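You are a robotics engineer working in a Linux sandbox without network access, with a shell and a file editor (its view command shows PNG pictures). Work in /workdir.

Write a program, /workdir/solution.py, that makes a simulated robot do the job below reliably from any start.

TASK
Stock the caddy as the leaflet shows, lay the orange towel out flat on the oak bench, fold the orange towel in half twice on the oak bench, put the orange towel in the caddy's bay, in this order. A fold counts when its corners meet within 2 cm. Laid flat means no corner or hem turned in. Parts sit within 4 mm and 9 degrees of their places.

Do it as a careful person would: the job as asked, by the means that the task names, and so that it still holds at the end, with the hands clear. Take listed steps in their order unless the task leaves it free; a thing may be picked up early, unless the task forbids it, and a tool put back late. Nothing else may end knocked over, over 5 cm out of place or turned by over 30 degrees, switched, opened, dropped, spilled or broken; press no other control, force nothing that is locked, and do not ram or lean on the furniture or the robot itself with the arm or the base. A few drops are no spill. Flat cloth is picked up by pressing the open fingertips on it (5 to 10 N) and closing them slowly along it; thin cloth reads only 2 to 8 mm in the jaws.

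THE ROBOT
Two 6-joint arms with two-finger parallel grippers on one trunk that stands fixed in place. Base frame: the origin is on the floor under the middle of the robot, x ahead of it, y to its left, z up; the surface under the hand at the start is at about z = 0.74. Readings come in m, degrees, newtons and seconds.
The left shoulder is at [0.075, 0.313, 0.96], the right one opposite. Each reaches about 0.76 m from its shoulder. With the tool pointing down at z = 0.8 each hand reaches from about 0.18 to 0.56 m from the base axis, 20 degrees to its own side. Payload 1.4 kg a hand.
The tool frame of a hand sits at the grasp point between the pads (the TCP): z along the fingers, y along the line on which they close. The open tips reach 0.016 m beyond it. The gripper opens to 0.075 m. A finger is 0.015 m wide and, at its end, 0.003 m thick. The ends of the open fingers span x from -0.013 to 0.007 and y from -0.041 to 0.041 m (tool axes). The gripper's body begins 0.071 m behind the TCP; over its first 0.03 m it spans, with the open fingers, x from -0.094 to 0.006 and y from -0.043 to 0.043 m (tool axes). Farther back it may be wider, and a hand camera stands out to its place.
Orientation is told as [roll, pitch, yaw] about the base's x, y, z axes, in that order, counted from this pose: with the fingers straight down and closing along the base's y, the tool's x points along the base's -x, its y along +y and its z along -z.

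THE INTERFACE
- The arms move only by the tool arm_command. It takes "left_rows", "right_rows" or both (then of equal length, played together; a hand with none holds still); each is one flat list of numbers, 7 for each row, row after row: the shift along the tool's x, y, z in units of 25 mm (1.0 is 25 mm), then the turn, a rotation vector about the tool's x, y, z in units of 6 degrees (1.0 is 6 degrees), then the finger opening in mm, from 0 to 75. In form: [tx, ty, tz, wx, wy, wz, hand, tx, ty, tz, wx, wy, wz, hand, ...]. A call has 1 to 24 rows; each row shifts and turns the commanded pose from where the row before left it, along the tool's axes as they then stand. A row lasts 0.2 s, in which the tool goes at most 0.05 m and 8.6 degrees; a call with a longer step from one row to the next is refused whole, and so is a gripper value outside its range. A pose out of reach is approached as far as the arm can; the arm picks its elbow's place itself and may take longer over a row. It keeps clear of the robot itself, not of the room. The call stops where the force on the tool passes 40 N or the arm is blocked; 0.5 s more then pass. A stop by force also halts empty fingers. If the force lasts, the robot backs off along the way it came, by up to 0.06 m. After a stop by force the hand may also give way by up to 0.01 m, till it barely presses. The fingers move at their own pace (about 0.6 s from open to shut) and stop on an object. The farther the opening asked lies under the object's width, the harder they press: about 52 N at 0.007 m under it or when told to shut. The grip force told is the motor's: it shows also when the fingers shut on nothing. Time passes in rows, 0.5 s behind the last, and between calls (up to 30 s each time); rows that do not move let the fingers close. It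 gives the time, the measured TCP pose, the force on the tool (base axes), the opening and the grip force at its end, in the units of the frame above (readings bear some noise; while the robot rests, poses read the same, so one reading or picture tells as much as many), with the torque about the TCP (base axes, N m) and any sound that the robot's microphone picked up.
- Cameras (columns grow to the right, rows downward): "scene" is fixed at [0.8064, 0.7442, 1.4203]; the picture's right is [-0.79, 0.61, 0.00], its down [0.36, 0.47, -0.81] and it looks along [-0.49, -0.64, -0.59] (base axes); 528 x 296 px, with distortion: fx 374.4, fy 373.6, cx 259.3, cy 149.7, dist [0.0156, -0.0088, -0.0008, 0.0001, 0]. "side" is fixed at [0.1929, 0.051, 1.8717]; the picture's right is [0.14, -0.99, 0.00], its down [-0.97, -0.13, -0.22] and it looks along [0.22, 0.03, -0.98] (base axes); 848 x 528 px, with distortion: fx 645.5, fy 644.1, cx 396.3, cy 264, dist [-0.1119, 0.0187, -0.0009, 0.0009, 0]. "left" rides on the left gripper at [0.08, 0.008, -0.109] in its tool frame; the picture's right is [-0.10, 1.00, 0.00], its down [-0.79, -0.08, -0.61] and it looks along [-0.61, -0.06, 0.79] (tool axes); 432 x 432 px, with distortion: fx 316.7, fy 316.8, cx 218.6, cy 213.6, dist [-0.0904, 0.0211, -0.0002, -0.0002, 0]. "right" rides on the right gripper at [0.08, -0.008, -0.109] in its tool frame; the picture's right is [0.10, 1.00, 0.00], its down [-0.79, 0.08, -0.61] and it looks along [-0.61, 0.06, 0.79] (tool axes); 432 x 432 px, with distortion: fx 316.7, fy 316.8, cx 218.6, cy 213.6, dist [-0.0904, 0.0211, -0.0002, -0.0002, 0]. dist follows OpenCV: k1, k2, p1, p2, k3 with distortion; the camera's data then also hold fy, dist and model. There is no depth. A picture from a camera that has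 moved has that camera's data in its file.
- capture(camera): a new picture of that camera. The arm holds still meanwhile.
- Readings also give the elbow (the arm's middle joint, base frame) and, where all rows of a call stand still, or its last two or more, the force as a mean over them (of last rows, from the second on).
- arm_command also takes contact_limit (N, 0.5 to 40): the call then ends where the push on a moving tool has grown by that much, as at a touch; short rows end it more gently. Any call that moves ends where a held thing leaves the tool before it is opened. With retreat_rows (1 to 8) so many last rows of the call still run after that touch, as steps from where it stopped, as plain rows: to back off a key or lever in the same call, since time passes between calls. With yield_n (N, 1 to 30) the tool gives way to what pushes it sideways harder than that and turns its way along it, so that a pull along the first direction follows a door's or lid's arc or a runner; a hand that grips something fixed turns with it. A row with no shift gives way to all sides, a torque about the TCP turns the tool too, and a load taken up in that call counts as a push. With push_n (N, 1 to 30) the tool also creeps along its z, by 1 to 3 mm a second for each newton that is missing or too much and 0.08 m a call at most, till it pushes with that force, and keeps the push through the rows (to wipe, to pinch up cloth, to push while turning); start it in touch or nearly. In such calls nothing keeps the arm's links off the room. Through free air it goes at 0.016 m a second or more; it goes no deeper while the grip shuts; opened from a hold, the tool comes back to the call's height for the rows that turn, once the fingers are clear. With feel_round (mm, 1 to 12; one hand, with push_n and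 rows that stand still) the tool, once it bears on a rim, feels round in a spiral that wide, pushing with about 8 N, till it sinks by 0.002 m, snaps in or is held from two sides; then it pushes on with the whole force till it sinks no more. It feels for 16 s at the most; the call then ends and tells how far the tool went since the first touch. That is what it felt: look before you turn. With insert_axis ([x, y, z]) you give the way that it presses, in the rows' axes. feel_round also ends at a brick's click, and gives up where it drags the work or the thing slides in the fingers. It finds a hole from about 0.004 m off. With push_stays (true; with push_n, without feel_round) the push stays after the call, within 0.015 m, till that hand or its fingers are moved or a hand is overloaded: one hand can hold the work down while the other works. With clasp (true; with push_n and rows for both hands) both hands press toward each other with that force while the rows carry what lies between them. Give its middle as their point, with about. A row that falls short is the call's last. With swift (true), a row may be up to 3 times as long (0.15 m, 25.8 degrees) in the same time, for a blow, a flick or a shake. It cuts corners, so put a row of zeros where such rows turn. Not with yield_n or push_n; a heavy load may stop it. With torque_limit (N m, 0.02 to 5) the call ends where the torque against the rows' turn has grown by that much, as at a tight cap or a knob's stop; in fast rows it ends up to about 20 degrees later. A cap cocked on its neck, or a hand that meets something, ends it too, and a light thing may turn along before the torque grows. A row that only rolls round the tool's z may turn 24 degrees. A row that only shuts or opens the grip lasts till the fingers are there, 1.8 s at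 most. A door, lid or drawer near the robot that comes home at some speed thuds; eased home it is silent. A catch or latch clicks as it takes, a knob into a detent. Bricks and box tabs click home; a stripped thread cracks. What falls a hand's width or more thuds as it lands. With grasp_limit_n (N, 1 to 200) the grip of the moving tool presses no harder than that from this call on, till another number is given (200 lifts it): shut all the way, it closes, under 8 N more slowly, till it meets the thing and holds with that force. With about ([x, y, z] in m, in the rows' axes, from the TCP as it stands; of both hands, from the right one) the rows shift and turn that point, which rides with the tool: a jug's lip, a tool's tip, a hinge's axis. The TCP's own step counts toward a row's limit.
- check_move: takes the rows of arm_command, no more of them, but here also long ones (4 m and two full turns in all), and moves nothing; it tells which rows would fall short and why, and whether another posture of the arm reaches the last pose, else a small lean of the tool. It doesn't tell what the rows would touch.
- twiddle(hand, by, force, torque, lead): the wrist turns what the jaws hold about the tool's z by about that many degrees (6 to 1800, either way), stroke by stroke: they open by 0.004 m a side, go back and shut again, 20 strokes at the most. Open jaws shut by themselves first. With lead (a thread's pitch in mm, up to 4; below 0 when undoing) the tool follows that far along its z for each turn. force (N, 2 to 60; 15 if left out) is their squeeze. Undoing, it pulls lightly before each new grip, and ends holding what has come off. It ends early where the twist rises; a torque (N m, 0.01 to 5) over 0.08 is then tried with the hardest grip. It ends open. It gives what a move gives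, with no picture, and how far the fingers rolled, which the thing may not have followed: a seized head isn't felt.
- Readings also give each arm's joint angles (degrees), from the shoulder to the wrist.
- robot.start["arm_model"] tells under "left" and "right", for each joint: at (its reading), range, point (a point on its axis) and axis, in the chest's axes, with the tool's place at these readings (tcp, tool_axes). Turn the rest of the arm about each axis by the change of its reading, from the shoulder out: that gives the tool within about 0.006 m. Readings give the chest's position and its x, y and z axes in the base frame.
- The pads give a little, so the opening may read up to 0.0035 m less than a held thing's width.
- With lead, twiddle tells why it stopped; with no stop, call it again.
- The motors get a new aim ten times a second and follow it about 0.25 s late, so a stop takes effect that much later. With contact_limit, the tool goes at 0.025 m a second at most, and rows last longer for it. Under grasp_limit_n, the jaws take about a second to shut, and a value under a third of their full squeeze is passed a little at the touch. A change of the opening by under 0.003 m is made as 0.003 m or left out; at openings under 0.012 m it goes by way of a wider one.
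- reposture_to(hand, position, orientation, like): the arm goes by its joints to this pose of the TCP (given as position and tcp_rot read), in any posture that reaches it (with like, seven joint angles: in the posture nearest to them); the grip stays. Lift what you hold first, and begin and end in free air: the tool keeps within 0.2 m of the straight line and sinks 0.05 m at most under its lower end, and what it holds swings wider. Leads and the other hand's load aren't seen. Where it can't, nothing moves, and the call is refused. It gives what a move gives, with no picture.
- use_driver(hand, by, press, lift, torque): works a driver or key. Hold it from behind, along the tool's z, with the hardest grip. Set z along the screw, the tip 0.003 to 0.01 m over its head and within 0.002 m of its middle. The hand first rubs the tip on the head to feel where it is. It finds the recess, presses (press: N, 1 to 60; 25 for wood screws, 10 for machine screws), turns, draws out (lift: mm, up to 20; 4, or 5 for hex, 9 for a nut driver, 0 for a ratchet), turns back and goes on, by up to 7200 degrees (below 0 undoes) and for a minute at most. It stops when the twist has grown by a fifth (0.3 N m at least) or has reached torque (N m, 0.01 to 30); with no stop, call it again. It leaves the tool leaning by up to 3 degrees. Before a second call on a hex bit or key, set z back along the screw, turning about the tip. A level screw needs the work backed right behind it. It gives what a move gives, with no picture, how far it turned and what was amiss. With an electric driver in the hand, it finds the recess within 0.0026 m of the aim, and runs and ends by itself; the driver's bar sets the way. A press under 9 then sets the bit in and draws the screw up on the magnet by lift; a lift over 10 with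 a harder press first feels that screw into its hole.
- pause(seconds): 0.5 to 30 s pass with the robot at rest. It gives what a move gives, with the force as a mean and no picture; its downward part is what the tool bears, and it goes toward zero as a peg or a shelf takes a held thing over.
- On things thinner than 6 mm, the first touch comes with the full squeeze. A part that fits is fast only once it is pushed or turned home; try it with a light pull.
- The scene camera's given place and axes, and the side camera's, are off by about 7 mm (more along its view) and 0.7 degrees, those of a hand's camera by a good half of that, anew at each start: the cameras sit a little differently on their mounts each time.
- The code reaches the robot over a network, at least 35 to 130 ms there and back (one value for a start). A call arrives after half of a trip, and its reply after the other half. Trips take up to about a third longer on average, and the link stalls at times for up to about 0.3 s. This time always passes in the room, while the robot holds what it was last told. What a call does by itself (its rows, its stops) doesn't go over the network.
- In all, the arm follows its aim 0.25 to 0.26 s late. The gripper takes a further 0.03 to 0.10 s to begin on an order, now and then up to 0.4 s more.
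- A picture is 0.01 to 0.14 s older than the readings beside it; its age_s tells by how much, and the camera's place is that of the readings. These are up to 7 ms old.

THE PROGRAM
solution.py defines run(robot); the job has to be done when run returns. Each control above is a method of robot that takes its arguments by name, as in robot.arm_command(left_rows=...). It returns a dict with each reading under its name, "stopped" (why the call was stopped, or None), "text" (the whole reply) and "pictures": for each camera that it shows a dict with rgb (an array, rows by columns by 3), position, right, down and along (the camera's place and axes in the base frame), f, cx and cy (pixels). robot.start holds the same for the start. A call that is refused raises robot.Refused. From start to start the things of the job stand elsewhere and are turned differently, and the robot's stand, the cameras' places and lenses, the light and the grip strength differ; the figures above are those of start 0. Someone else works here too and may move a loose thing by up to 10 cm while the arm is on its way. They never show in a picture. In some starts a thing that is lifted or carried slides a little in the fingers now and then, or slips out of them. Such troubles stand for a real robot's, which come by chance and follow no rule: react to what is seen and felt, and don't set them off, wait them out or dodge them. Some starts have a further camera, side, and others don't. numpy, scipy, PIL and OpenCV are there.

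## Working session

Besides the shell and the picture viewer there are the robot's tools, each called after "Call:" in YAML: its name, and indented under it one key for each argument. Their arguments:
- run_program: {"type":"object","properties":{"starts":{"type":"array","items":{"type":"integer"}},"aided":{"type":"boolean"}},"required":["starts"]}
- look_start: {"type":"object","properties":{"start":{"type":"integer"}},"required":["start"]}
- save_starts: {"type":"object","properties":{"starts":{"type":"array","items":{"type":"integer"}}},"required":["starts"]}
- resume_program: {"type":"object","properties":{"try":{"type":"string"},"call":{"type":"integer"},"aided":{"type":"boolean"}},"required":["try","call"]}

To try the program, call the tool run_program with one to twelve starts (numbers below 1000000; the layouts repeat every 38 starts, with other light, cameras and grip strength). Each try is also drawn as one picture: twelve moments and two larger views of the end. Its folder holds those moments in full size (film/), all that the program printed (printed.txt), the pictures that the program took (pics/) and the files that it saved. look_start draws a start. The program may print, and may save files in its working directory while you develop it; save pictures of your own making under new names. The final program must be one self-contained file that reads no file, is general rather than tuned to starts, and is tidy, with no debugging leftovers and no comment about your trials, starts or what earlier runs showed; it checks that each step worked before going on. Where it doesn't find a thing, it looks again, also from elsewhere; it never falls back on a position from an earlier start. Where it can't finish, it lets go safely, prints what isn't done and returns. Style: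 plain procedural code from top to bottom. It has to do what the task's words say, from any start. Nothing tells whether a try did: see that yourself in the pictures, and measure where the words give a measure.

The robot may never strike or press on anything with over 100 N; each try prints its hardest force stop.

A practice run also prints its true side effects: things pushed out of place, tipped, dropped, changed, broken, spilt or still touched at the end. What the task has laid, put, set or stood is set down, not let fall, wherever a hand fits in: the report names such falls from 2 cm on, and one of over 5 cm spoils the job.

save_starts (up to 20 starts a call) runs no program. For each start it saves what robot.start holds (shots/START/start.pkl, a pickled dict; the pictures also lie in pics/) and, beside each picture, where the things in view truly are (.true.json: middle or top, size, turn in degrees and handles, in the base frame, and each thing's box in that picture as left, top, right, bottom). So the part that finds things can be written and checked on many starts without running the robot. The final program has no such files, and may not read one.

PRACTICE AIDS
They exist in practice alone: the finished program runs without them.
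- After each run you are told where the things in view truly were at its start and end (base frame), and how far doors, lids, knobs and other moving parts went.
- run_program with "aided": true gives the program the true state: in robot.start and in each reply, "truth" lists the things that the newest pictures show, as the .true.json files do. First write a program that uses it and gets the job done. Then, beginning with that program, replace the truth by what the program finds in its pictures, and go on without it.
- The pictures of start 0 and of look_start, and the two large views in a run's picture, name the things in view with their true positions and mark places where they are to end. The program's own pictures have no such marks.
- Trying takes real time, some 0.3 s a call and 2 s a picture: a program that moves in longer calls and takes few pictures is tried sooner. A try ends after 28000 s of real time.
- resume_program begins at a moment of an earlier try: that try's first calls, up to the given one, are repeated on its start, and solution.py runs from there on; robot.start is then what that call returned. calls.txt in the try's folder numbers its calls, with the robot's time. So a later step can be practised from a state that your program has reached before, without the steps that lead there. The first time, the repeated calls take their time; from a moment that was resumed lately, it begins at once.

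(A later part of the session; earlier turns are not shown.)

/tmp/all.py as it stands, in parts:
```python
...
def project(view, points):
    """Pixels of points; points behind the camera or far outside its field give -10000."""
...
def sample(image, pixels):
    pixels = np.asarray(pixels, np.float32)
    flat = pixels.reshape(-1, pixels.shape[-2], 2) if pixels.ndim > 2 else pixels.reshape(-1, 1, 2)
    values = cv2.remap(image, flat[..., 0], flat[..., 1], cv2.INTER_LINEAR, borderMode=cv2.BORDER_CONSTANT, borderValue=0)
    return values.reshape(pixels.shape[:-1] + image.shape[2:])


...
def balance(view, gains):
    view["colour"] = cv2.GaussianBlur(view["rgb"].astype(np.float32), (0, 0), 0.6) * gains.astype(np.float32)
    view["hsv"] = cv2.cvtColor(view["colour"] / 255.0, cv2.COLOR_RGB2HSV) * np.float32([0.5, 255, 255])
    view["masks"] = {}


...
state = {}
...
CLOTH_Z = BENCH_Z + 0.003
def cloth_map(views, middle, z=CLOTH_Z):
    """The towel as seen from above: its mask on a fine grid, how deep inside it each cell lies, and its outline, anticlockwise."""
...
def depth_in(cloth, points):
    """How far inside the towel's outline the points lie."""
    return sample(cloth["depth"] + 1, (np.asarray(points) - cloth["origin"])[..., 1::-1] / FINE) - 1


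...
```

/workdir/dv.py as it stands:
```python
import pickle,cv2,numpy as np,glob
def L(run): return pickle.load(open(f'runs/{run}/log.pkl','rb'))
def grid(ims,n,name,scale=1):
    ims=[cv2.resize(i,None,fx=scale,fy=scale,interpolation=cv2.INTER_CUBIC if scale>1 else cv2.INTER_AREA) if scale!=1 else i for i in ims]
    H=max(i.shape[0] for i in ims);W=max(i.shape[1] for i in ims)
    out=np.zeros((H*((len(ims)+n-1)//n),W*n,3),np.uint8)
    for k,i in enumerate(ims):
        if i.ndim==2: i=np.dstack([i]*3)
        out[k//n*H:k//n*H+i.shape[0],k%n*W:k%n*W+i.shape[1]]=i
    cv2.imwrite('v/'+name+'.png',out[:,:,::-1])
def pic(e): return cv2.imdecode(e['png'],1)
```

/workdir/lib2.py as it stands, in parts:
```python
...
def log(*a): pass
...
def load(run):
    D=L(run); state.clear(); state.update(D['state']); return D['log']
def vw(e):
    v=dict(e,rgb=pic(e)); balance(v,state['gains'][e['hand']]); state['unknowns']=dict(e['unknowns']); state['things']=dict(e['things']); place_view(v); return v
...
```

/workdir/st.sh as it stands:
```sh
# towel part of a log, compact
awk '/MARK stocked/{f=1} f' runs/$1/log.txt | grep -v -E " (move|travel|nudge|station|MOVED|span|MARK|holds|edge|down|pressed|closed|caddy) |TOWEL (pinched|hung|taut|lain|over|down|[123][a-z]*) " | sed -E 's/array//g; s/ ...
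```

View /workdir/v/a.png

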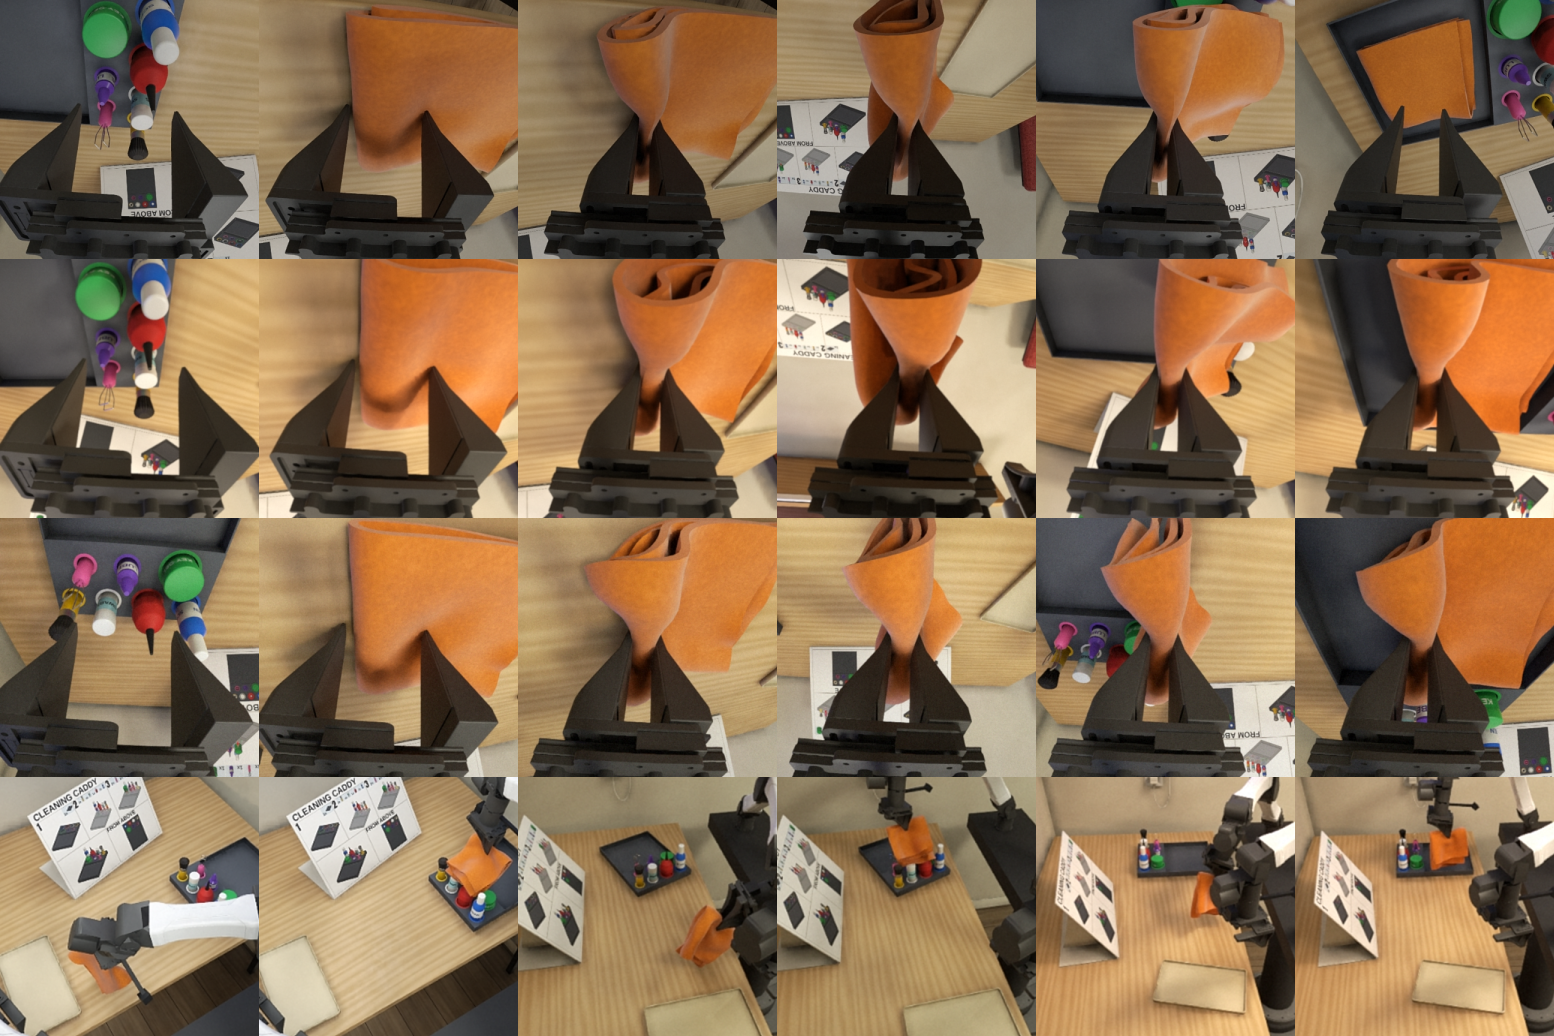

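```bash
cd /workdir && for s in 43 50; do echo == $s; sh st.sh 033_start$s 130 | grep -v shape | head -24; done; cat t41.py; python - <<'E'
from dv import *
ims=[]
for s in (40,43,48,50):
    D=L(f'033_start{s}')
    sn=[x for x in D['snaps'] if x[0]=='seen'][:6]
    for x in sn:
        im=cv2.imdecode(x[2],1)
        im=im[130:430,250:550] if x[1]=='side' else cv2.resize(im[60:260,130:330],(300,300))
        ims.append(im)
grid(ims,6,'a',0.8)
E
```

```text
== 43
642 #91 tray (([0.421,0.316,0.74 ]),2,0.94) [0.424,0.318,0.746] -89.0
652 #91 tray held 0.0024 [1.1,0.1,1.1]
663 #95 tray (([0.423,0.39 ,0.74 ]),2,0.85) [0.425,0.394,0.746] -88.0
663 #95 patch 5.299999999999995 [([0.422,0.108,0.743]),([1.,0.,0.])]
683 #99 TOWEL seen [[478,151,743],[403,51,750],[649,50,743],[600,240,744]] 0.38 0.795 
683 #99 pair 9 [0.669 0.007] [0.606 0.239] -61.0 {'l': [0.596,0.209,3.186,24.0],'r': [0.645,0.037,27.186,12.0]}
683 #99 pair 11 [0.606 0.239] [0.428 0.149] 2.9 {'l': [0.578,0.223,-75.139,30.0],'r': [0.444,0.131,-6.139,42.0]}
742 #101 PINCH FAILED [0.0038,0.0]
768 #105 TOWEL seen [[415,158,743],[403,9,748],[649,50,743],[596,256,745]] 0.49 0.787 
768 #105 pair 9 [0.663 0.015] [0.598 0.256] -29.5 {'l': [0.596,0.21,18.317,24.0],'r': [0.629,0.045,42.317,42.0]}
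768 #105 pair 11 [0.598 0.256] [0.395 0.15 ] 3.3 {'l': [0.562,0.23,-74.477,18.0],'r': [0.425,0.13,-5.477,36.0]}
868 #111 TOWEL seen [[235,8,738],[527,-48,743],[535,218,743],[291,235,745]] 0.81 0.773 
868 #111 pair 2.4 [0.232 -0.008] [0.529 -0.048] 2.9 {'l': [0.503,-0.032,-94.567,36.0],'r': [0.26,0.012,-55.567,0.0]}
915 #113 PINCH FAILED [0.0,0.0]
942 #117 TOWEL seen [[246,15,729],[529,-54,743],[535,218,743],[293,240,744]] 0.83 0.773 
942 #117 pair 2.6 [0.231 0.001] [0.53 -0.055] 3.1 {'l': [0.269,0.007,52.464,12.0],'r': [0.498,-0.019,46.464,12.0]}
1026 #123 TOWEL seen [[243,244,754],[250,-37,743],[532,-51,743],[547,264,750]] 0.9 0.765 
1026 #123 pair 2.9 [0.552 0.264] [0.246 0.261] 0.1 {'l': [0.522,0.25,-101.263,12.0],'r': [0.274,0.245,57.737,30.0]}
1026 #123 pair 3.1 [0.533 -0.051] [0.552 0.264] 5.6 {'l': [0.536,0.234,-15.393,12.0],'r': [0.521,-0.021,8.607,18.0]}
1113 #129 TOWEL seen [[267,275,743],[269,-40,746],[585,-41,743],[575,265,746]] 1.0 0.749 
1158 #131 PINCH FAILED [0.0,0.0]
1184 #135 TOWEL seen [[285,274,743],[283,-40,747],[597,-36,743],[594,264,745]] 0.99 0.749 
1201 #139 TOWEL seen [[285,274,743],[283,-40,747],[597,-36,743],[594,264,745]] 0.99 0.749 
1292 #149 TOWEL seen [[289,275,743],[290,-37,747],[295,-22,752],[288,260,760]] 0.53 0.765 
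== 50
685 #94 tray (([0.431,0.38 ,0.74 ]),-12,0.94) [0.429,0.382,0.746] -103.0
685 #94 patch 6.0 [([0.429,-0.004,0.743]),([1.,0.,0.])]
705 #98 TOWEL seen [[409,166,743],[388,25,747],[578,88,743],[524,277,760]] 0.44 0.796 
705 #98 pair 9 [0.598 0.055] [0.543 0.281] 0.8 {'l': [0.519,0.255,-103.179,6.0],'r': [0.576,0.077,25.821,42.0]}
768 #100 PINCH FAILED [0.0,0.0032]
796 #104 TOWEL seen [[410,166,743],[388,25,746],[586,70,743],[524,276,758]] 0.45 0.794 
796 #104 pair 9 [0.587 0.032] [0.535 0.282] 2.4 {'l': [0.505,0.248,-90.076,12.0],'r': [0.565,0.07,23.924,36.0]}
894 #110 TOWEL seen [[326,125,743],[356,-148,743],[586,-79,755],[621,111,749]] 0.79 0.777 
894 #110 pair 2.7 [0.624 0.108] [0.328 0.123] 2.6 {'l': [0.594,0.092,-74.905,36.0],'r': [0.35,0.095,-50.905,12.0]}
996 #116 TOWEL seen [[261,-152,744],[542,-150,743],[585,142,743],[274,150,745]] 0.97 0.758 
996 #116 pair 1.2 [0.586 0.14 ] [0.276 0.149] 2.9 {'l': [0.558,0.128,-88.784,18.0],'r': [0.304,0.125,-49.784,0.0]}
1030 #116 PINCH FAILED [0.0399,0.0399]
1057 #120 TOWEL seen [[261,-152,744],[542,-150,743],[587,142,743],[274,150,745]] 0.98 0.757 
1057 #120 pair 1.4 [0.589 0.139] [0.277 0.149] 3.5 {'l': [0.549,0.119,-103.899,24.0],'r': [0.311,0.115,-49.899,6.0]}
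1094 #120 PINCH FAILED [0.0546,0.0549]
1121 #124 TOWEL seen [[261,-152,744],[542,-150,743],[584,143,743],[274,150,745]] 0.97 0.758 
1121 #124 pair 1.2 [0.587 0.142] [0.277 0.149] 3.6 {'l': [0.539,0.118,-103.249,30.0],'r': [0.319,0.109,-49.249,12.0]}
1211 #130 TOWEL seen [[540,-179,743],[566,138,743],[270,142,743],[243,-142,735]] 0.9 0.761 
1211 #130 pair 1.3 [0.24 -0.139] [0.54 -0.179] 3.1 {'l': [0.276,-0.121,40.435,6.0],'r': [0.516,-0.161,94.435,12.0]}
1294 #136 TOWEL seen [[289,-147,744],[597,-97,743],[512,208,743],[328,123,743]] 0.86 0.776 
1294 #136 pair 2.1 [0.291 -0.147] [0.599 -0.1 ] 3.0 {'l': [0.565,-0.09,-63.195,42.0],'r': [0.319,-0.127,-69.195,18.0]}
1294 #136 pair 2.8 [0.599 -0.1 ] [0.513 0.207] 5.5 {'l': [0.505,0.175,3.673,12.0],'r': [0.577,-0.076,27.673,24.0]}
1375 #142 TOWEL seen [[273,-167,743],[585,-159,743],[581,150,743],[268,147,743]] 0.99 0.75 
1462 #152 TOWEL seen [[276,-162,743],[273,-155,759],[282,150,761],[281,151,743]] 0.51 0.761 
from lib2 import *
import sys
# run k0 k1 ... : cloth map from these views + masks
Lg=load(sys.argv[1]); ks=[int(k) for k in sys.argv[2:]]
vs=[vw(Lg[k]) for k in ks]
T=tr(Lg[ks[0]],'towel'); mid=np.array([*T['centre'][:2],CLOTH_Z])
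c=cloth_map(vs,mid)
ims=[]
for v in vs:
    im=np.clip(v['colour'],0,255).astype(np.uint8).copy(); m=colour_mask(v,'orange')>0
    im[~m]=(im[~m]*0.45).astype(np.uint8); im[v['clear']<0.99]=(0,0,120)
    for q in project(v,c['outline']): cv2.circle(im,(int(q[0]),int(q[1])),0,(0,255,0),-1)
    ims.append(im)
print(box_of(c).round(3)[:,:2].tolist(), np.round(T['own_corners'],3).tolist())
grid(ims,min(4,len(ims)),'b',0.7)
```

View /workdir/v/a.png

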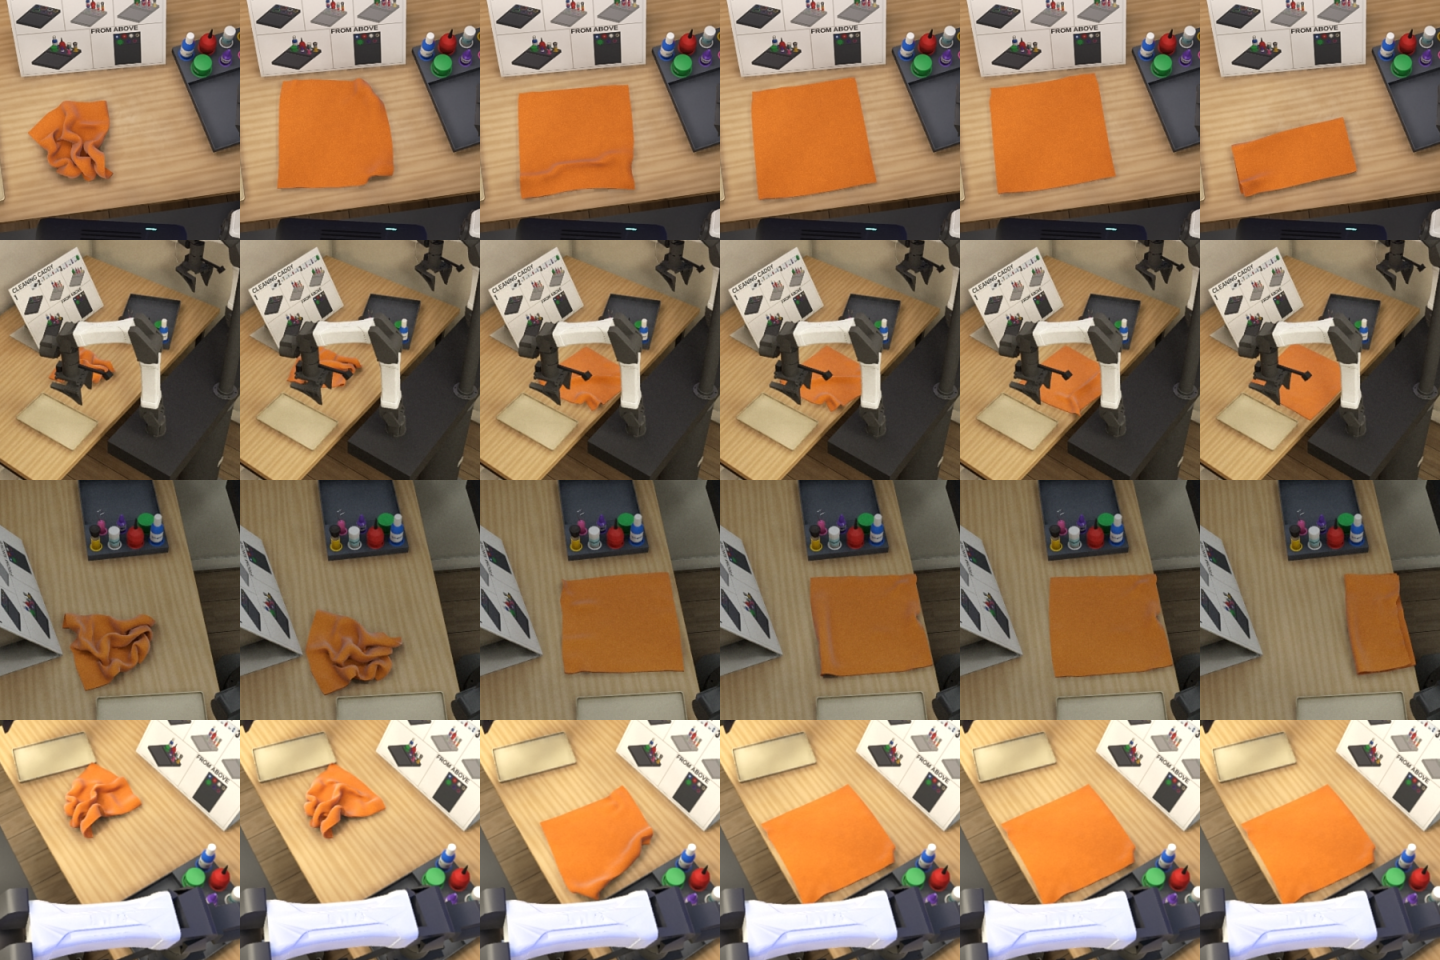

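```bash
cd /workdir && for s in 40 50; do grep -E "TOWEL (pinched|hung|taut|lain|seen)|span" runs/033_start$s/log.txt | awk '($1>640 && $1<1380)' | awk '/span/{s=$0;next}{if(s&&/taut/)print s; print}' | sed -E 's/, /,/g; s/#[0-9]+ //; s/TOWEL //' | cut -c1-100 | head -$([ $s = 40 ] && echo 18 || echo 34); done; awk '$1>740 && $1<765' runs/033_start40/log.txt | grep -E "station|move" | tail -16 | cut -c1-170
```

```text
660 pinched [[355,76,743],[302,-49,745],[517,-21,744],[460,148,743]] 0.39 0.794 
669 hung [[240,136,805],[181,-119,800],[276,-98,1029],[265,92,1069]] 0.15 1.101 
672 span 0.184 0.1703 0.0039 0.0032
672 taut [[223,129,809],[200,-118,799],[276,-100,1031],[258,96,1064]] 0.18 1.094 
680 lain [[289,157,743],[302,-147,743],[522,-85,743],[571,95,743]] 0.88 0.769 
706 seen [[289,157,743],[302,-147,743],[531,-95,743],[599,114,745]] 0.93 0.768 
738 pinched [[296,123,755],[287,-150,752],[532,-102,743],[596,121,746]] 0.87 0.773 
747 hung [[600,121,1066],[590,-153,1053],[627,-174,874],[626,114,824]] 0.17 1.102 
748 span 0.261 0.2476 0.0045 0.0047
748 taut [[601,120,1070],[590,-154,1050],[628,-171,871],[632,119,828]] 0.17 1.104 
755 lain [[285,123,743],[268,-151,747],[548,-183,743],[562,129,746]] 0.87 0.767 
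779 seen [[258,147,743],[244,-153,743],[548,-183,743],[562,129,746]] 0.95 0.76 
834 pinched [[261,148,743],[244,-154,743],[548,-142,748],[552,101,743]] 0.92 0.765 
843 hung [[228,157,801],[244,-151,782],[259,-116,1084],[243,119,1064]] 0.13 1.093 
844 span 0.252 0.2317 0.0036 0.0039
844 taut [[240,156,804],[243,-150,782],[260,-116,1085],[246,120,1067]] 0.12 1.096 
852 lain [[257,154,743],[264,-161,743],[570,-116,748],[553,127,742]] 0.96 0.76 
876 seen [[257,154,743],[263,-161,743],[576,-146,743],[571,148,744]] 0.99 0.752 
705 seen [[409,166,743],[388,25,747],[578,88,743],[524,277,760]] 0.44 0.796 
796 seen [[410,166,743],[388,25,746],[586,70,743],[524,276,758]] 0.45 0.794 
848 pinched [[409,168,743],[387,24,743],[594,90,761],[537,272,752]] 0.43 0.79 
858 hung [[263,103,823],[214,-160,845],[270,-85,1083],[244,108,1057]] 0.15 1.105 
859 span 0.184 0.1681 0.0038 0.0066
859 taut [[257,98,819],[223,-156,846],[274,-87,1087],[247,111,1061]] 0.15 1.108 
868 lain [[315,121,743],[356,-148,743],[587,-83,751],[561,109,744]] 0.72 0.78 
894 seen [[326,125,743],[356,-148,743],[586,-79,755],[621,111,749]] 0.79 0.777 
953 pinched [[341,128,755],[354,-145,743],[586,-80,756],[606,101,743]] 0.76 0.777 
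963 hung [[581,-126,1055],[593,-165,833],[612,111,779],[598,104,1046]] 0.16 1.094 
965 span 0.261 0.2438 0.0028 0.0046
965 taut [[579,-131,1052],[592,-174,830],[616,112,777],[598,107,1044]] 0.15 1.091 
973 lain [[258,-136,748],[542,-149,743],[589,141,743],[277,126,746]] 0.94 0.759 
996 seen [[261,-152,744],[542,-150,743],[585,142,743],[274,150,745]] 0.97 0.758 
1057 seen [[261,-152,744],[542,-150,743],[587,142,743],[274,150,745]] 0.98 0.757 
1121 seen [[261,-152,744],[542,-150,743],[584,143,743],[274,150,745]] 0.97 0.758 
1168 pinched [[258,-132,744],[551,-151,743],[551,150,743],[294,145,774]] 0.86 0.774 
1178 hung [[614,-147,828],[605,122,823],[584,114,1040],[579,-146,1048]] 0.19 1.087 
1180 span 0.22 0.2072 0.0042 0.0035
1180 taut [[585,-155,827],[603,138,830],[585,113,1044],[579,-148,1044]] 0.17 1.091 
1188 lain [[540,-179,743],[566,138,743],[274,120,753],[259,-146,758]] 0.83 0.771 
1211 seen [[540,-179,743],[566,138,743],[270,142,743],[243,-142,735]] 0.9 0.761 
1250 pinched [[507,-173,751],[579,125,743],[271,143,743],[242,-131,738]] 0.88 0.767 
1260 hung [[602,-119,1072],[597,-86,795],[665,163,860],[626,124,1043]] 0.15 1.106 
1263 span 0.253 0.2395 0.0035 0.0028
1263 taut [[602,-123,1071],[612,-89,795],[667,163,859],[622,125,1042]] 0.15 1.104 
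1271 lain [[292,-122,748],[597,-97,743],[512,208,743],[326,118,743]] 0.83 0.771 
1294 seen [[289,-147,744],[597,-97,743],[512,208,743],[328,123,743]] 0.86 0.776 
1331 pinched [[293,-151,743],[581,-82,743],[524,169,750],[328,123,743]] 0.85 0.776 
1340 hung [[189,-159,798],[253,-132,1059],[262,117,1083],[246,144,786]] 0.16 1.089 
1341 span 0.264 0.2468 0.0035 0.0038
1341 taut [[199,-164,801],[252,-132,1063],[262,117,1085],[260,139,787]] 0.13 1.093 
1350 lain [[273,-167,743],[571,-141,743],[576,115,749],[268,147,743]] 0.97 0.76 
1375 seen [[273,-167,743],[585,-159,743],[581,150,743],[268,147,743]] 0.99 0.75 
748 #104 move l 2 t [0.5944 0.1209 1.0911] [-1.3 -8.  -2.7] 4.5  stops so far: 1
748 #104 move r 2 t [ 0.5915 -0.1317  1.0885] [-2.2  5.3 -3.6] 4.7  stops so far: 1
748 #104 station 4.9 {'l': [0.605, 0.12, 1.045, -12.891, 52.0, 0.0], 'r': [0.605, -0.128, 1.045, 11.109, 52.0, 0.0]}
748 #104 station 5.6 {'l': [0.535, 0.12, 1.0, -12.891, 34.0, 0.0], 'r': [0.535, -0.128, 1.0, 11.109, 34.0, 0.0]}
748 #104 station 6.0 {'l': [0.425, 0.12, 0.89, -12.891, 25.0, 0.0], 'r': [0.425, -0.128, 0.89, 11.109, 25.0, 0.0]}
748 #104 station 5.7 {'l': [0.32, 0.12, 0.78, -12.891, 18.0, 0.0], 'r': [0.32, -0.128, 0.78, 11.109, 18.0, 0.0]}
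748 #104 station 5.2 {'l': [0.29, 0.12, 0.746, -12.891, 6.0, 0.0], 'r': [0.29, -0.128, 0.746, 11.109, 6.0, 0.0]}
755 #104 move l 26 t [0.2945 0.1174 0.7612] [ 1.2 -1.7 -1.2] 4.5  stops so far: 1
755 #104 move r 26 t [ 0.2949 -0.1247  0.7635] [1.7 2.5 1. ] 4.6  stops so far: 1
757 #104 move l 3 t [0.2803 0.1201 0.7622] [-0.2  2.7 -2. ] 39.5  stops so far: 1
757 #104 move r 3 t [ 0.2804 -0.1264  0.7672] [-0.5 -1.7  0.8] 39.6  stops so far: 1
758 #104 move l 5 t [0.2533 0.1184 0.7671] [-1.1  1.2 -2.2] 39.5  stops so far: 1
758 #104 move r 5 t [ 0.254  -0.1273  0.7716] [-0.9 -2.7  0.1] 39.6  stops so far: 1
760 #104 move l 7  [0.2523 0.1192 0.8164] [-1.   0.7 -0.6] 39.5  stops so far: 1
760 #104 move r 7  [ 0.2534 -0.1281  0.823 ] [-0.5 -0.8  1.4] 39.6  stops so far: 1
763 #104 move r 11  [ 0.2882 -0.3913  0.9706] [-1.8 -1.3  0.6] 39.6  stops so far: 1
```

```bash
cd /workdir && cat lib2.py src/see.py src/bench.py src/cam.py | cut -c1-220
```

```text
import pickle
src=''.join(open(f).read() for f in ('src/kin.py','src/cam.py','src/see.py','prof.py','src/see2.py','src/cal.py','src/bench.py','src/move.py','src/survey.py','src/stock.py'))
import os
if os.path.exists('src/towel.py'): src+=open('src/towel.py').read()
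open('/tmp/all.py','w').write(src)
exec(compile(src,'/tmp/all.py','exec'))
from dv import *
NM=dict(blue='blue screen spray',red='red air blower',white='white swab tube',yellow='yellow key brush',green='green gel tub',purple='purple lube bottle',pink='pink keycap puller',caddy='grey cleaning caddy',towel='orang
np.set_printoptions(suppress=True,linewidth=200,legacy='1.25')
def log(*a): pass
def truth_of(t): return ''
def load(run):
    D=L(run); state.clear(); state.update(D['state']); return D['log']
def vw(e):
    v=dict(e,rgb=pic(e)); balance(v,state['gains'][e['hand']]); state['unknowns']=dict(e['unknowns']); state['things']=dict(e['things']); place_view(v); return v
def tr(e,n): return next((t for t in e['truth'] or [] if t['name']==NM[n]),None)
def draw(v,things,z=2):
    im=cv2.resize(np.clip(v['colour']*(0.6+0.4*v['clear'][...,None]),0,255).astype(np.uint8),None,fx=z,fy=z,interpolation=cv2.INTER_CUBIC)
    for t in things:
        own=(ring_edges() if t['name']=='caddy' else supply_edges(t,v['t']))[0]
        for o,c in ((own,(255,0,255)),(t.get('edges',[own[:0]])[0],(0,255,0))):
            for q in project(v,t['at']+o@t['axes'].T): cv2.circle(im,(int((q[0]+.5)*z*4-2),int((q[1]+.5)*z*4-2)),3,c,-1,cv2.LINE_AA,2)
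    return im


# ---------------------------------------------------------------- colours
# Pictures are balanced so that oak has one standard tint. Ranges: hue (OpenCV), saturation, value.

OAK_TINT = np.array([1.0, 0.79, 0.56])
COLOURS = {"blue": (100, 121, 90, 255, 35, 255), "red": (178.5, 7, 135, 255, 35, 255),
           "yellow": (17, 33, 170, 255, 60, 255), "green": (40, 85, 90, 255, 30, 255),
           "purple": (123, 152, 75, 255, 30, 255), "pink": (156, 178.5, 85, 255, 55, 255),
           "teal": (50, 104, 14, 88, 55, 255), "white": (0, 180, 0, 54, 125, 255),
           "black": (0, 180, 0, 255, 0, 66), "oak": (12, 19, 95, 150, 90, 255),
           "beige": (13, 23, 58, 93, 70, 255), "paper": (0, 180, 0, 57, 100, 255)}


def oak_gains(pictures):
    """Channel gains that give the oak in these pictures the standard tint."""
    pixels = np.concatenate([p[:int(0.4 * len(p)):3, ::3].reshape(-1, 3) for p in pictures])
    hue, saturation, value = cv2.cvtColor(pixels[None], cv2.COLOR_RGB2HSV)[0].T
    oak = pixels[(hue >= 11) & (hue <= 22) & (saturation > 80) & (saturation < 165) & (value > 100) & (value < 250)].astype(float)
    if len(oak) < 200:
        return np.ones(3)
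    return OAK_TINT / np.median(oak / oak[:, :1], axis=0)


def balance(view, gains):
    view["colour"] = cv2.GaussianBlur(view["rgb"].astype(np.float32), (0, 0), 0.6) * gains.astype(np.float32)
    view["hsv"] = cv2.cvtColor(view["colour"] / 255.0, cv2.COLOR_RGB2HSV) * np.float32([0.5, 255, 255])
    view["masks"] = {}


def towel_colour(view):
    """Where the picture shows the towel's orange, also with its sheen or overexposed."""
    red, green, blue = np.moveaxis(view["colour"] + 1, -1, 0)
    warm, deep = np.log(red / green), np.log(green / blue)
    least = np.where((view["rgb"][..., 0] > 232) & (deep > 0.47), 0.24, np.clip(0.17 + 0.45 * deep, 0.31, 0.47))
    return ((warm > least) & (warm < 0.5 + 0.6 * deep) & (warm < 1.05) & (deep > 0.16) & (red > 40)).astype(np.float32)


def colour_mask(view, colour):
    if colour == "orange" and colour not in view["masks"]:
        view["masks"][colour] = towel_colour(view)
    if colour not in view["masks"]:
        h0, h1, s0, s1, v0, v1 = COLOURS[colour]
        hue, saturation, value = np.moveaxis(view["hsv"], -1, 0)
        tinted = (hue >= h0) & (hue <= h1) if h0 < h1 else (hue >= h0) | (hue <= h1)
        mask = tinted & (saturation >= s0) & (saturation <= s1) & (value >= v0) & (np.minimum(value, 255) <= v1)
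        view["masks"][colour] = mask.astype(np.float32)
    return view["masks"][colour]


# ---------------------------------------------------------------- shapes of the things
# Each supply is a turned shape: rows of height, radius (mm) and the colour of the band that ends there.

PROFILES = {


# ---------------------------------------------------------------- the bench, the tray and the leaflet

CELL = 0.004
MAP_X, MAP_Y = np.arange(0.12, 0.92, CELL), np.arange(-0.68, 0.68, CELL)
MAP_POINTS = np.stack(np.broadcast_arrays(MAP_X[:, None], MAP_Y[None, :], BENCH_Z), -1)
TRAY_HALF, TRAY_TOP = np.array([0.135, 0.08]), 0.753
LEAFLET_HALF, LEAFLET_TOP, LEAFLET_SLOPE = 0.21, 0.265, math.radians(63)


def share_of(views, colour, points):
    """For each point the share of views that show this colour there, and the number of views that show the point."""
    hits, seen = 0.0, 0.0
    for view in views:
        pixels = project(view, points)
        clear = sample(view["clear"], pixels) > 0.99
        hits, seen = hits + clear * sample(colour_mask(view, colour), pixels), seen + clear
    return hits / np.maximum(seen, 1), seen


def map_value(grid, points):
    return sample(grid.astype(np.float32), (np.asarray(points)[..., 1::-1] - [MAP_Y[0], MAP_X[0]]) / CELL)


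def best_place(views, marks, xs, ys, yaws):
    """The level place and yaw at which marks, rows of (colour, own points, weight), best show their colours."""
    steps = np.array([xs[1] - xs[0], ys[1] - ys[0], yaws[1] - yaws[0]])
    for _ in range(3):
        places = np.stack(np.meshgrid(xs, ys, yaws, indexing="ij"), -1).reshape(-1, 3)
        turn = np.exp(1j * np.radians(places[:, 2:]))
        score = 0.0
        for colour, own, weight in marks:
            flat = (places[:, :1] + 1j * places[:, 1:2]) + turn * (own[:, 0] + 1j * own[:, 1])
            share, seen = share_of(views, colour, np.stack(np.broadcast_arrays(flat.real, flat.imag, BENCH_Z + own[:, 2]), -1))
            score = score + weight * np.where(seen > 0, share, 0.3).mean(1)
        best = places[np.argmax(score)]
        steps = steps / 2.5
        xs, ys, yaws = (best[k] + steps[k] * np.arange(-3, 4) for k in range(3))
    return {"at": np.array([best[0], best[1], BENCH_Z]), "axes": rot(UP * math.radians(best[2])), "score": float(score.max())}


def rim_points(half, z):
    along = np.linspace(-0.9, 0.9, 7)
    return np.array([[s * half[0], a * half[1], z] for s in (-1, 1) for a in along[1::2]] + [[a * half[0], s * half[1], z] for s in (-1, 1) for a in along])


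def find_tray(views, near):
    marks = [("beige", rim_points(TRAY_HALF - 0.014, 0.004), 0.6), ("beige", rim_points(TRAY_HALF - 0.03, 0.004), 0.4),
             ("beige", rim_points(TRAY_HALF + 0.008, 0.008), -0.6), ("oak", rim_points(TRAY_HALF - 0.003, 0.011), -0.5)]
    span = np.arange(-0.12, 0.121, 0.02)
    tray = best_place(views, marks, near[0] + span, near[1] + span, np.arange(-90, 90, 10.0))
    return tray if tray["score"] > 0.25 else None


def find_leaflet(views):
    """The leaning leaflet, by the middle of its foot edge; its own x points behind it."""
    def face(up, across):
        return np.array([[u * math.cos(LEAFLET_SLOPE), a, u * math.sin(LEAFLET_SLOPE)] for u in up for a in across])

    width = np.linspace(-0.2, 0.2, 11)
    before = np.array([[x, a, 0] for x in (-0.006, -0.025) for a in width])
    marks = [("paper", face((0.006, 0.025), width), 1.0), ("paper", before, -1.0),
             ("paper", face((0.01, 0.04, 0.08), (-0.203, 0.203)), 0.4), ("paper", face((0.005, 0.02), (-0.22, 0.22)), -0.4), ("oak", before, 0.5)]
    leaflet = best_place(views, marks, np.arange(0.44, 0.84, 0.02), np.arange(-0.4, 0.41, 0.04), np.arange(-30, 31, 6.0))
    return leaflet if leaflet["score"] > 0.7 else None


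def find_front_edge(views):
    """The x at which the bench begins."""
    oak, seen = share_of(views, "oak", MAP_POINTS[:, np.abs(MAP_Y) < 0.35])
    rows = np.where(seen > 0, (oak > 0.3) - 0.45, 0.0).mean(1)
    rows[(seen > 0).mean(1) < 0.15] = -0.01
    gains = [rows[k:k + 6].sum() - rows[max(0, k - 6):k].sum() for k in range(len(MAP_X) // 3)]
    return float(MAP_X[np.argmax(gains)])


def find_left_end(views, front):
    """The y up to which the bench is seen to go on."""
    oak, seen = share_of(views, "oak", MAP_POINTS[(MAP_X > front + 0.02) & (MAP_X < front + 0.5)])
    return float(MAP_Y[((oak > 0.5).sum(0) > 0.4 * (seen > 0).sum(0) + 10) | (MAP_Y < 0)].max())


# ---------------------------------------------------------------- cameras
# A view is a dict: rgb, K, dist, and the camera's place t and axes R (columns right, down, along).

def view_of(picture):
    R = np.column_stack([picture["right"], picture["down"], picture["along"]])
    K = np.array([[picture["f"], 0, picture["cx"]], [0, picture.get("fy", picture["f"]), picture["cy"]], [0, 0, 1.0]])
    return {"rgb": np.ascontiguousarray(picture["rgb"]), "K": K, "dist": np.array(picture.get("dist", np.zeros(5)), float),
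            "t": np.array(picture["position"], float), "R": rot(rotvec(R))}


def project(view, points):
    """Pixels of points; points behind the camera or far outside its field give -10000."""
    c = (np.asarray(points, float) - view["t"]) @ view["R"]
    depth = np.maximum(c[..., 2], 1e-6)
    x, y = c[..., 0] / depth, c[..., 1] / depth
    r2 = np.minimum(x * x + y * y, 100.0)
    k1, k2, p1, p2, k3 = view["dist"]
    gain = 1 + r2 * (k1 + r2 * (k2 + r2 * k3))
    K = view["K"]
    u = K[0, 0] * (x * gain + 2 * p1 * x * y + p2 * (r2 + 2 * x * x)) + K[0, 2]
    v = K[1, 1] * (y * gain + p1 * (r2 + 2 * y * y) + 2 * p2 * x * y) + K[1, 2]
    return np.where(((c[..., 2] > 0.01) & (r2 < 2.0))[..., None], np.stack([u, v], -1), -10000.0)


def rays(view, pixels):
    flat = cv2.undistortPoints(np.asarray(pixels, np.float64).reshape(-1, 1, 2), view["K"], view["dist"]).reshape(-1, 2)
    d = np.column_stack([flat, np.ones(len(flat))]) @ view["R"].T
    return d / np.linalg.norm(d, axis=1, keepdims=True)


def on_level(view, pixels, z):
    """Where the pixels' rays meet the level z."""
    d = rays(view, pixels)
    return view["t"] + d * ((z - view["t"][2]) / np.minimum(d[:, 2], -1e-3))[:, None]


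def sample(image, pixels):
    pixels = np.asarray(pixels, np.float32)
    flat = pixels.reshape(-1, pixels.shape[-2], 2) if pixels.ndim > 2 else pixels.reshape(-1, 1, 2)
    values = cv2.remap(image, flat[..., 0], flat[..., 1], cv2.INTER_LINEAR, borderMode=cv2.BORDER_CONSTANT, borderValue=0)
    return values.reshape(pixels.shape[:-1] + image.shape[2:])
```

```bash
cd /workdir && cat > t51.py <<'E'
from lib2 import *
import sys,re,glob,ast
# all towel sightings of a run -> /tmp/sets.pkl
sets=[]
for d in sorted(glob.glob(f'runs/{sys.argv[1]}*')):
    run=os.path.basename(d); Lg=load(run)
    for l in open(d+'/log.txt'):
        m=re.match(r'(\d+) #(\d+) TOWEL seen (\[\[.*?\]\]) (\S+) (\S+)',l)
        if m:
            n=int(m[2]); vs=[vw(e) for e in Lg[n-4:n]]
            sets.append(dict(run=run,time=int(m[1]),corners=np.array(ast.literal_eval(m[3]))/1000,open=float(m[4]),top=float(m[5]),views=[{k:v[k] for k in ('rgb','K','dist','t','R','clear','hand')} for v in vs],gains=dict(state['gains'])))
pickle.dump(sets,open(f'/tmp/sets{sys.argv[1]}.pkl','wb')); print(len(sets))
E
cat > t52.py <<'E'
from lib2 import *
import sys
sets=pickle.load(open(f'/tmp/sets{sys.argv[1]}.pkl','rb'))
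def dark_lines(view):
    green=np.log(cv2.GaussianBlur(view["colour"][...,:2].sum(-1),(0,0),1.0)+20)
    return cv2.morphologyEx(green,cv2.MORPH_BLACKHAT,cv2.getStructuringElement(cv2.MORPH_ELLIPSE,(11,11)))
ims=[]
for s in sets:
    if s['open']<0.85 and not (0.49<s['open']<0.54 and s['top']<0.77) and not s['open']<0.3: continue
    vs=s['views']
    for v in vs: balance(v,s['gains'][v['hand']])
    z=CLOTH_Z+(0 if s['open']>0.7 else 0.005 if s['open']>0.4 else 0.015)
    c=cloth_map(vs,s['corners'].mean(0),z)
    span=np.arange(-0.19,0.19,0.001); P=np.stack(np.broadcast_arrays(c['middle'][0]-span[:,None],c['middle'][1]-span[None,:],z),-1)
    D=[];I=[]
    for v in vs:
        px=project(v,P); ok=sample(v['clear'],px)>0.99
        D.append(np.where(ok,sample(dark_lines(v),px),0)); I.append(np.where(ok[...,None],sample(v['colour'],px),np.nan))
    D=np.sort(D,0); d=depth_in(c,P)
    im=np.clip(np.nan_to_num(np.nanmean(I,0)),0,255).astype(np.uint8)
    m=np.dstack([np.clip(D[-2]*1500,0,255)]*3).astype(np.uint8); m[(d<0)]=(0,0,90); m[np.abs(d-0.015)<0.0005]=(0,160,0)
    cv2.putText(m,'%s %d %.2f %d'%(s['run'][-2:],s['time'],s['open'],s['top']*1000),(4,18),0,0.7,(255,255,0),2)
    ims.append(m)
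grid(ims,8,'a',0.52)
E
export OMP_NUM_THREADS=1; python t51.py 033 && python t52.py 033 2>&1 | tail -3
```

```text
50
/workdir/t52.py:20: RuntimeWarning: Mean of empty slice
  im=np.clip(np.nan_to_num(np.nanmean(I,0)),0,255).astype(np.uint8)
```

View /workdir/v/a.png

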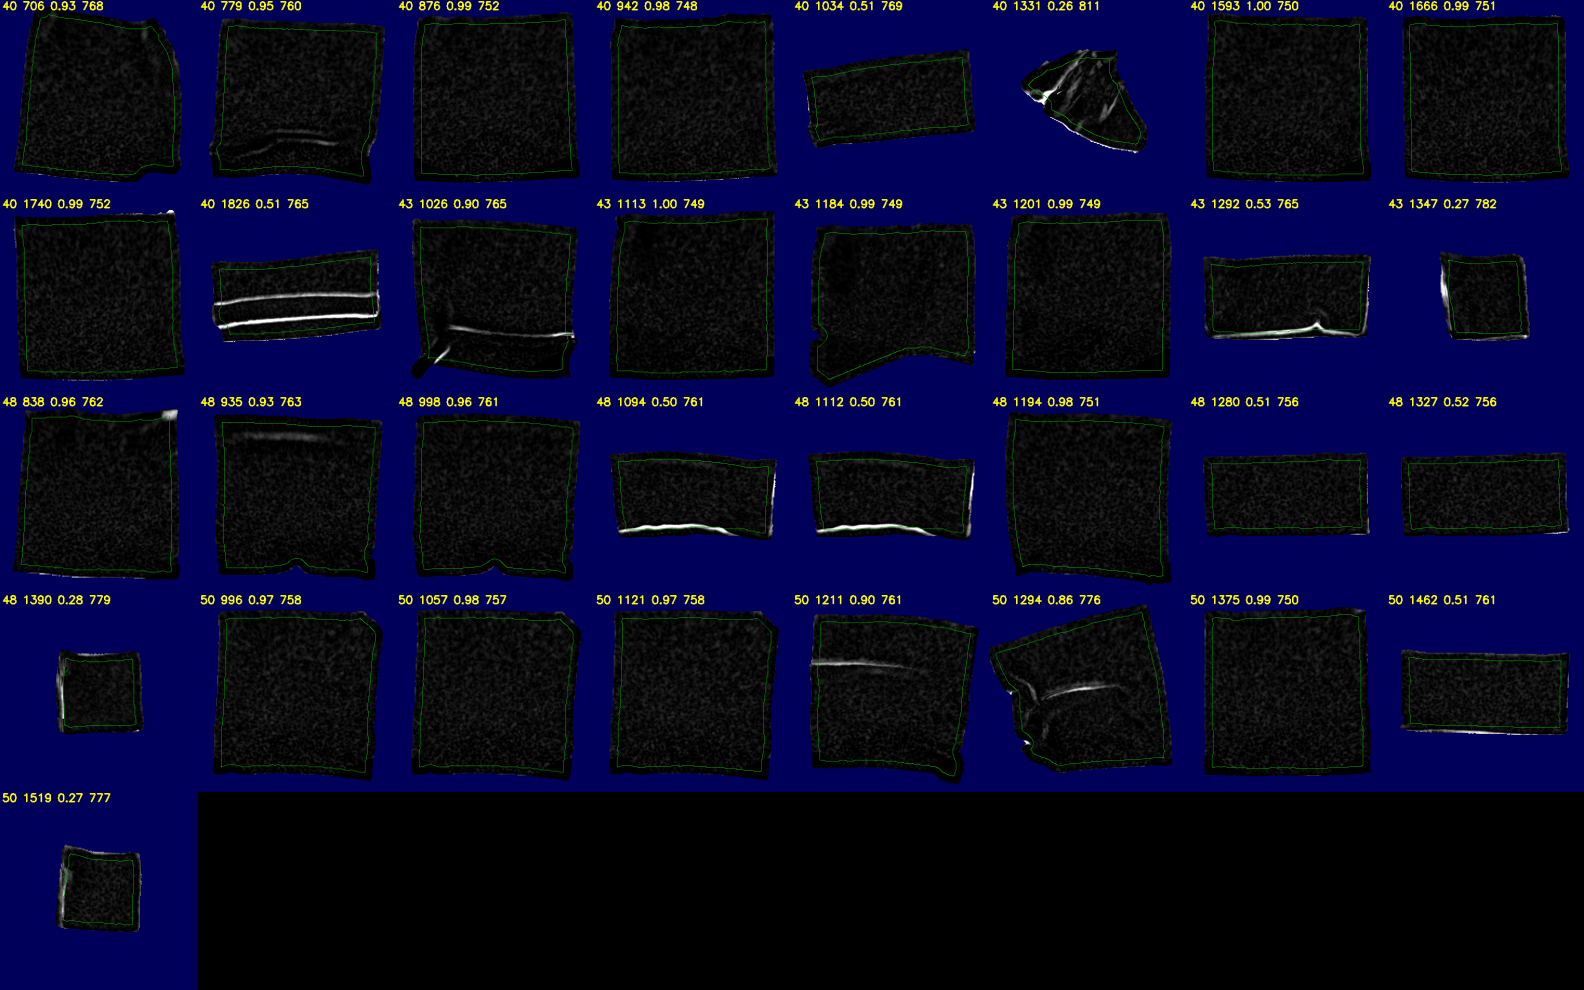

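```bash
cd /workdir && export OMP_NUM_THREADS=1; python t41.py 033_start43 131 132 133 134; awk '$1>1158 && $1<1186' runs/033_start43/log.txt | grep -E "move|travel" | cut -c1-150
```

```text
[[0.361, -0.021], [0.602, -0.059], [0.595, 0.266], [0.291, 0.27]] [[0.285, 0.274, 0.743], [0.283, -0.04, 0.747], [0.597, -0.036, 0.743], [0.594, 0.264, 0.745]]
1159 #131 move l 3 t [0.5755 0.2394 0.7769] [-0.1 -0.6  1.8] 36.0  
1159 #131 move r 3 t [0.5972 0.0287 0.7818] [ 2.  -0.   3.1] 36.0  
1160 #131 move l 2 t [0.5767 0.2391 0.7785] [-1.2 -0.8 -1.6] 36.0  
1160 #131 move r 2 t [0.5978 0.0276 0.783 ] [ 0.3 -1.2 -0.7] 36.0  
1162 #131 move l 7  [0.5685 0.2377 0.8143] [ -8.2  -1.4 -14.2] 36.0  
1162 #131 move r 7  [0.5985 0.0247 0.8255] [ 0.7 -2.9 -7.5] 36.0  
1162 #131 travel r 0.03 0.0 [0.019 0.075]
1167 #131 move r 19  [ 0.2882 -0.3899  0.9716] [-1.8  0.1  1.6] 36.0  
1167 #131 travel l 0.03 0.0 [0.012 0.102]
1171 #131 move l 20  [0.2792 0.1473 0.9758] [-7.1  4.6 -4.5] 74.9  
1171 #132 travel l 0.0 0.023 [0.094 0.159]
1174 #132 move l 7  [0.4064 0.1792 0.9804] [ 5.6 -3.5  6.4] 74.9  
1174 #133 travel l 0.0 0.022 [0.165 0.075]
1176 #133 move l 8  [0.2935 0.3898 0.9716] [ 3.5 -0.2  1.6] 74.9  
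1176 #133 travel r 0.0 0.031 [0.073 0.144]
1179 #133 move r 14  [0.3206 0.0354 0.9629] [ 0.2  3.6 -1.5] 74.9  
1179 #134 travel r 0.0 0.043 [0.142 0.131]
1181 #134 move r 5  [0.3807 0.0248 0.946 ] [-1.6 -6.2 -0.4] 74.9  
1181 #135 travel r 0.0 0.032 [0.131 0.075]
1184 #135 move r 14  [ 0.2947 -0.3907  0.9706] [ 4.7 -0.7  0.6] 74.9  
1185 #135 travel l 0.0 0.024 [0.075 0.131]
```

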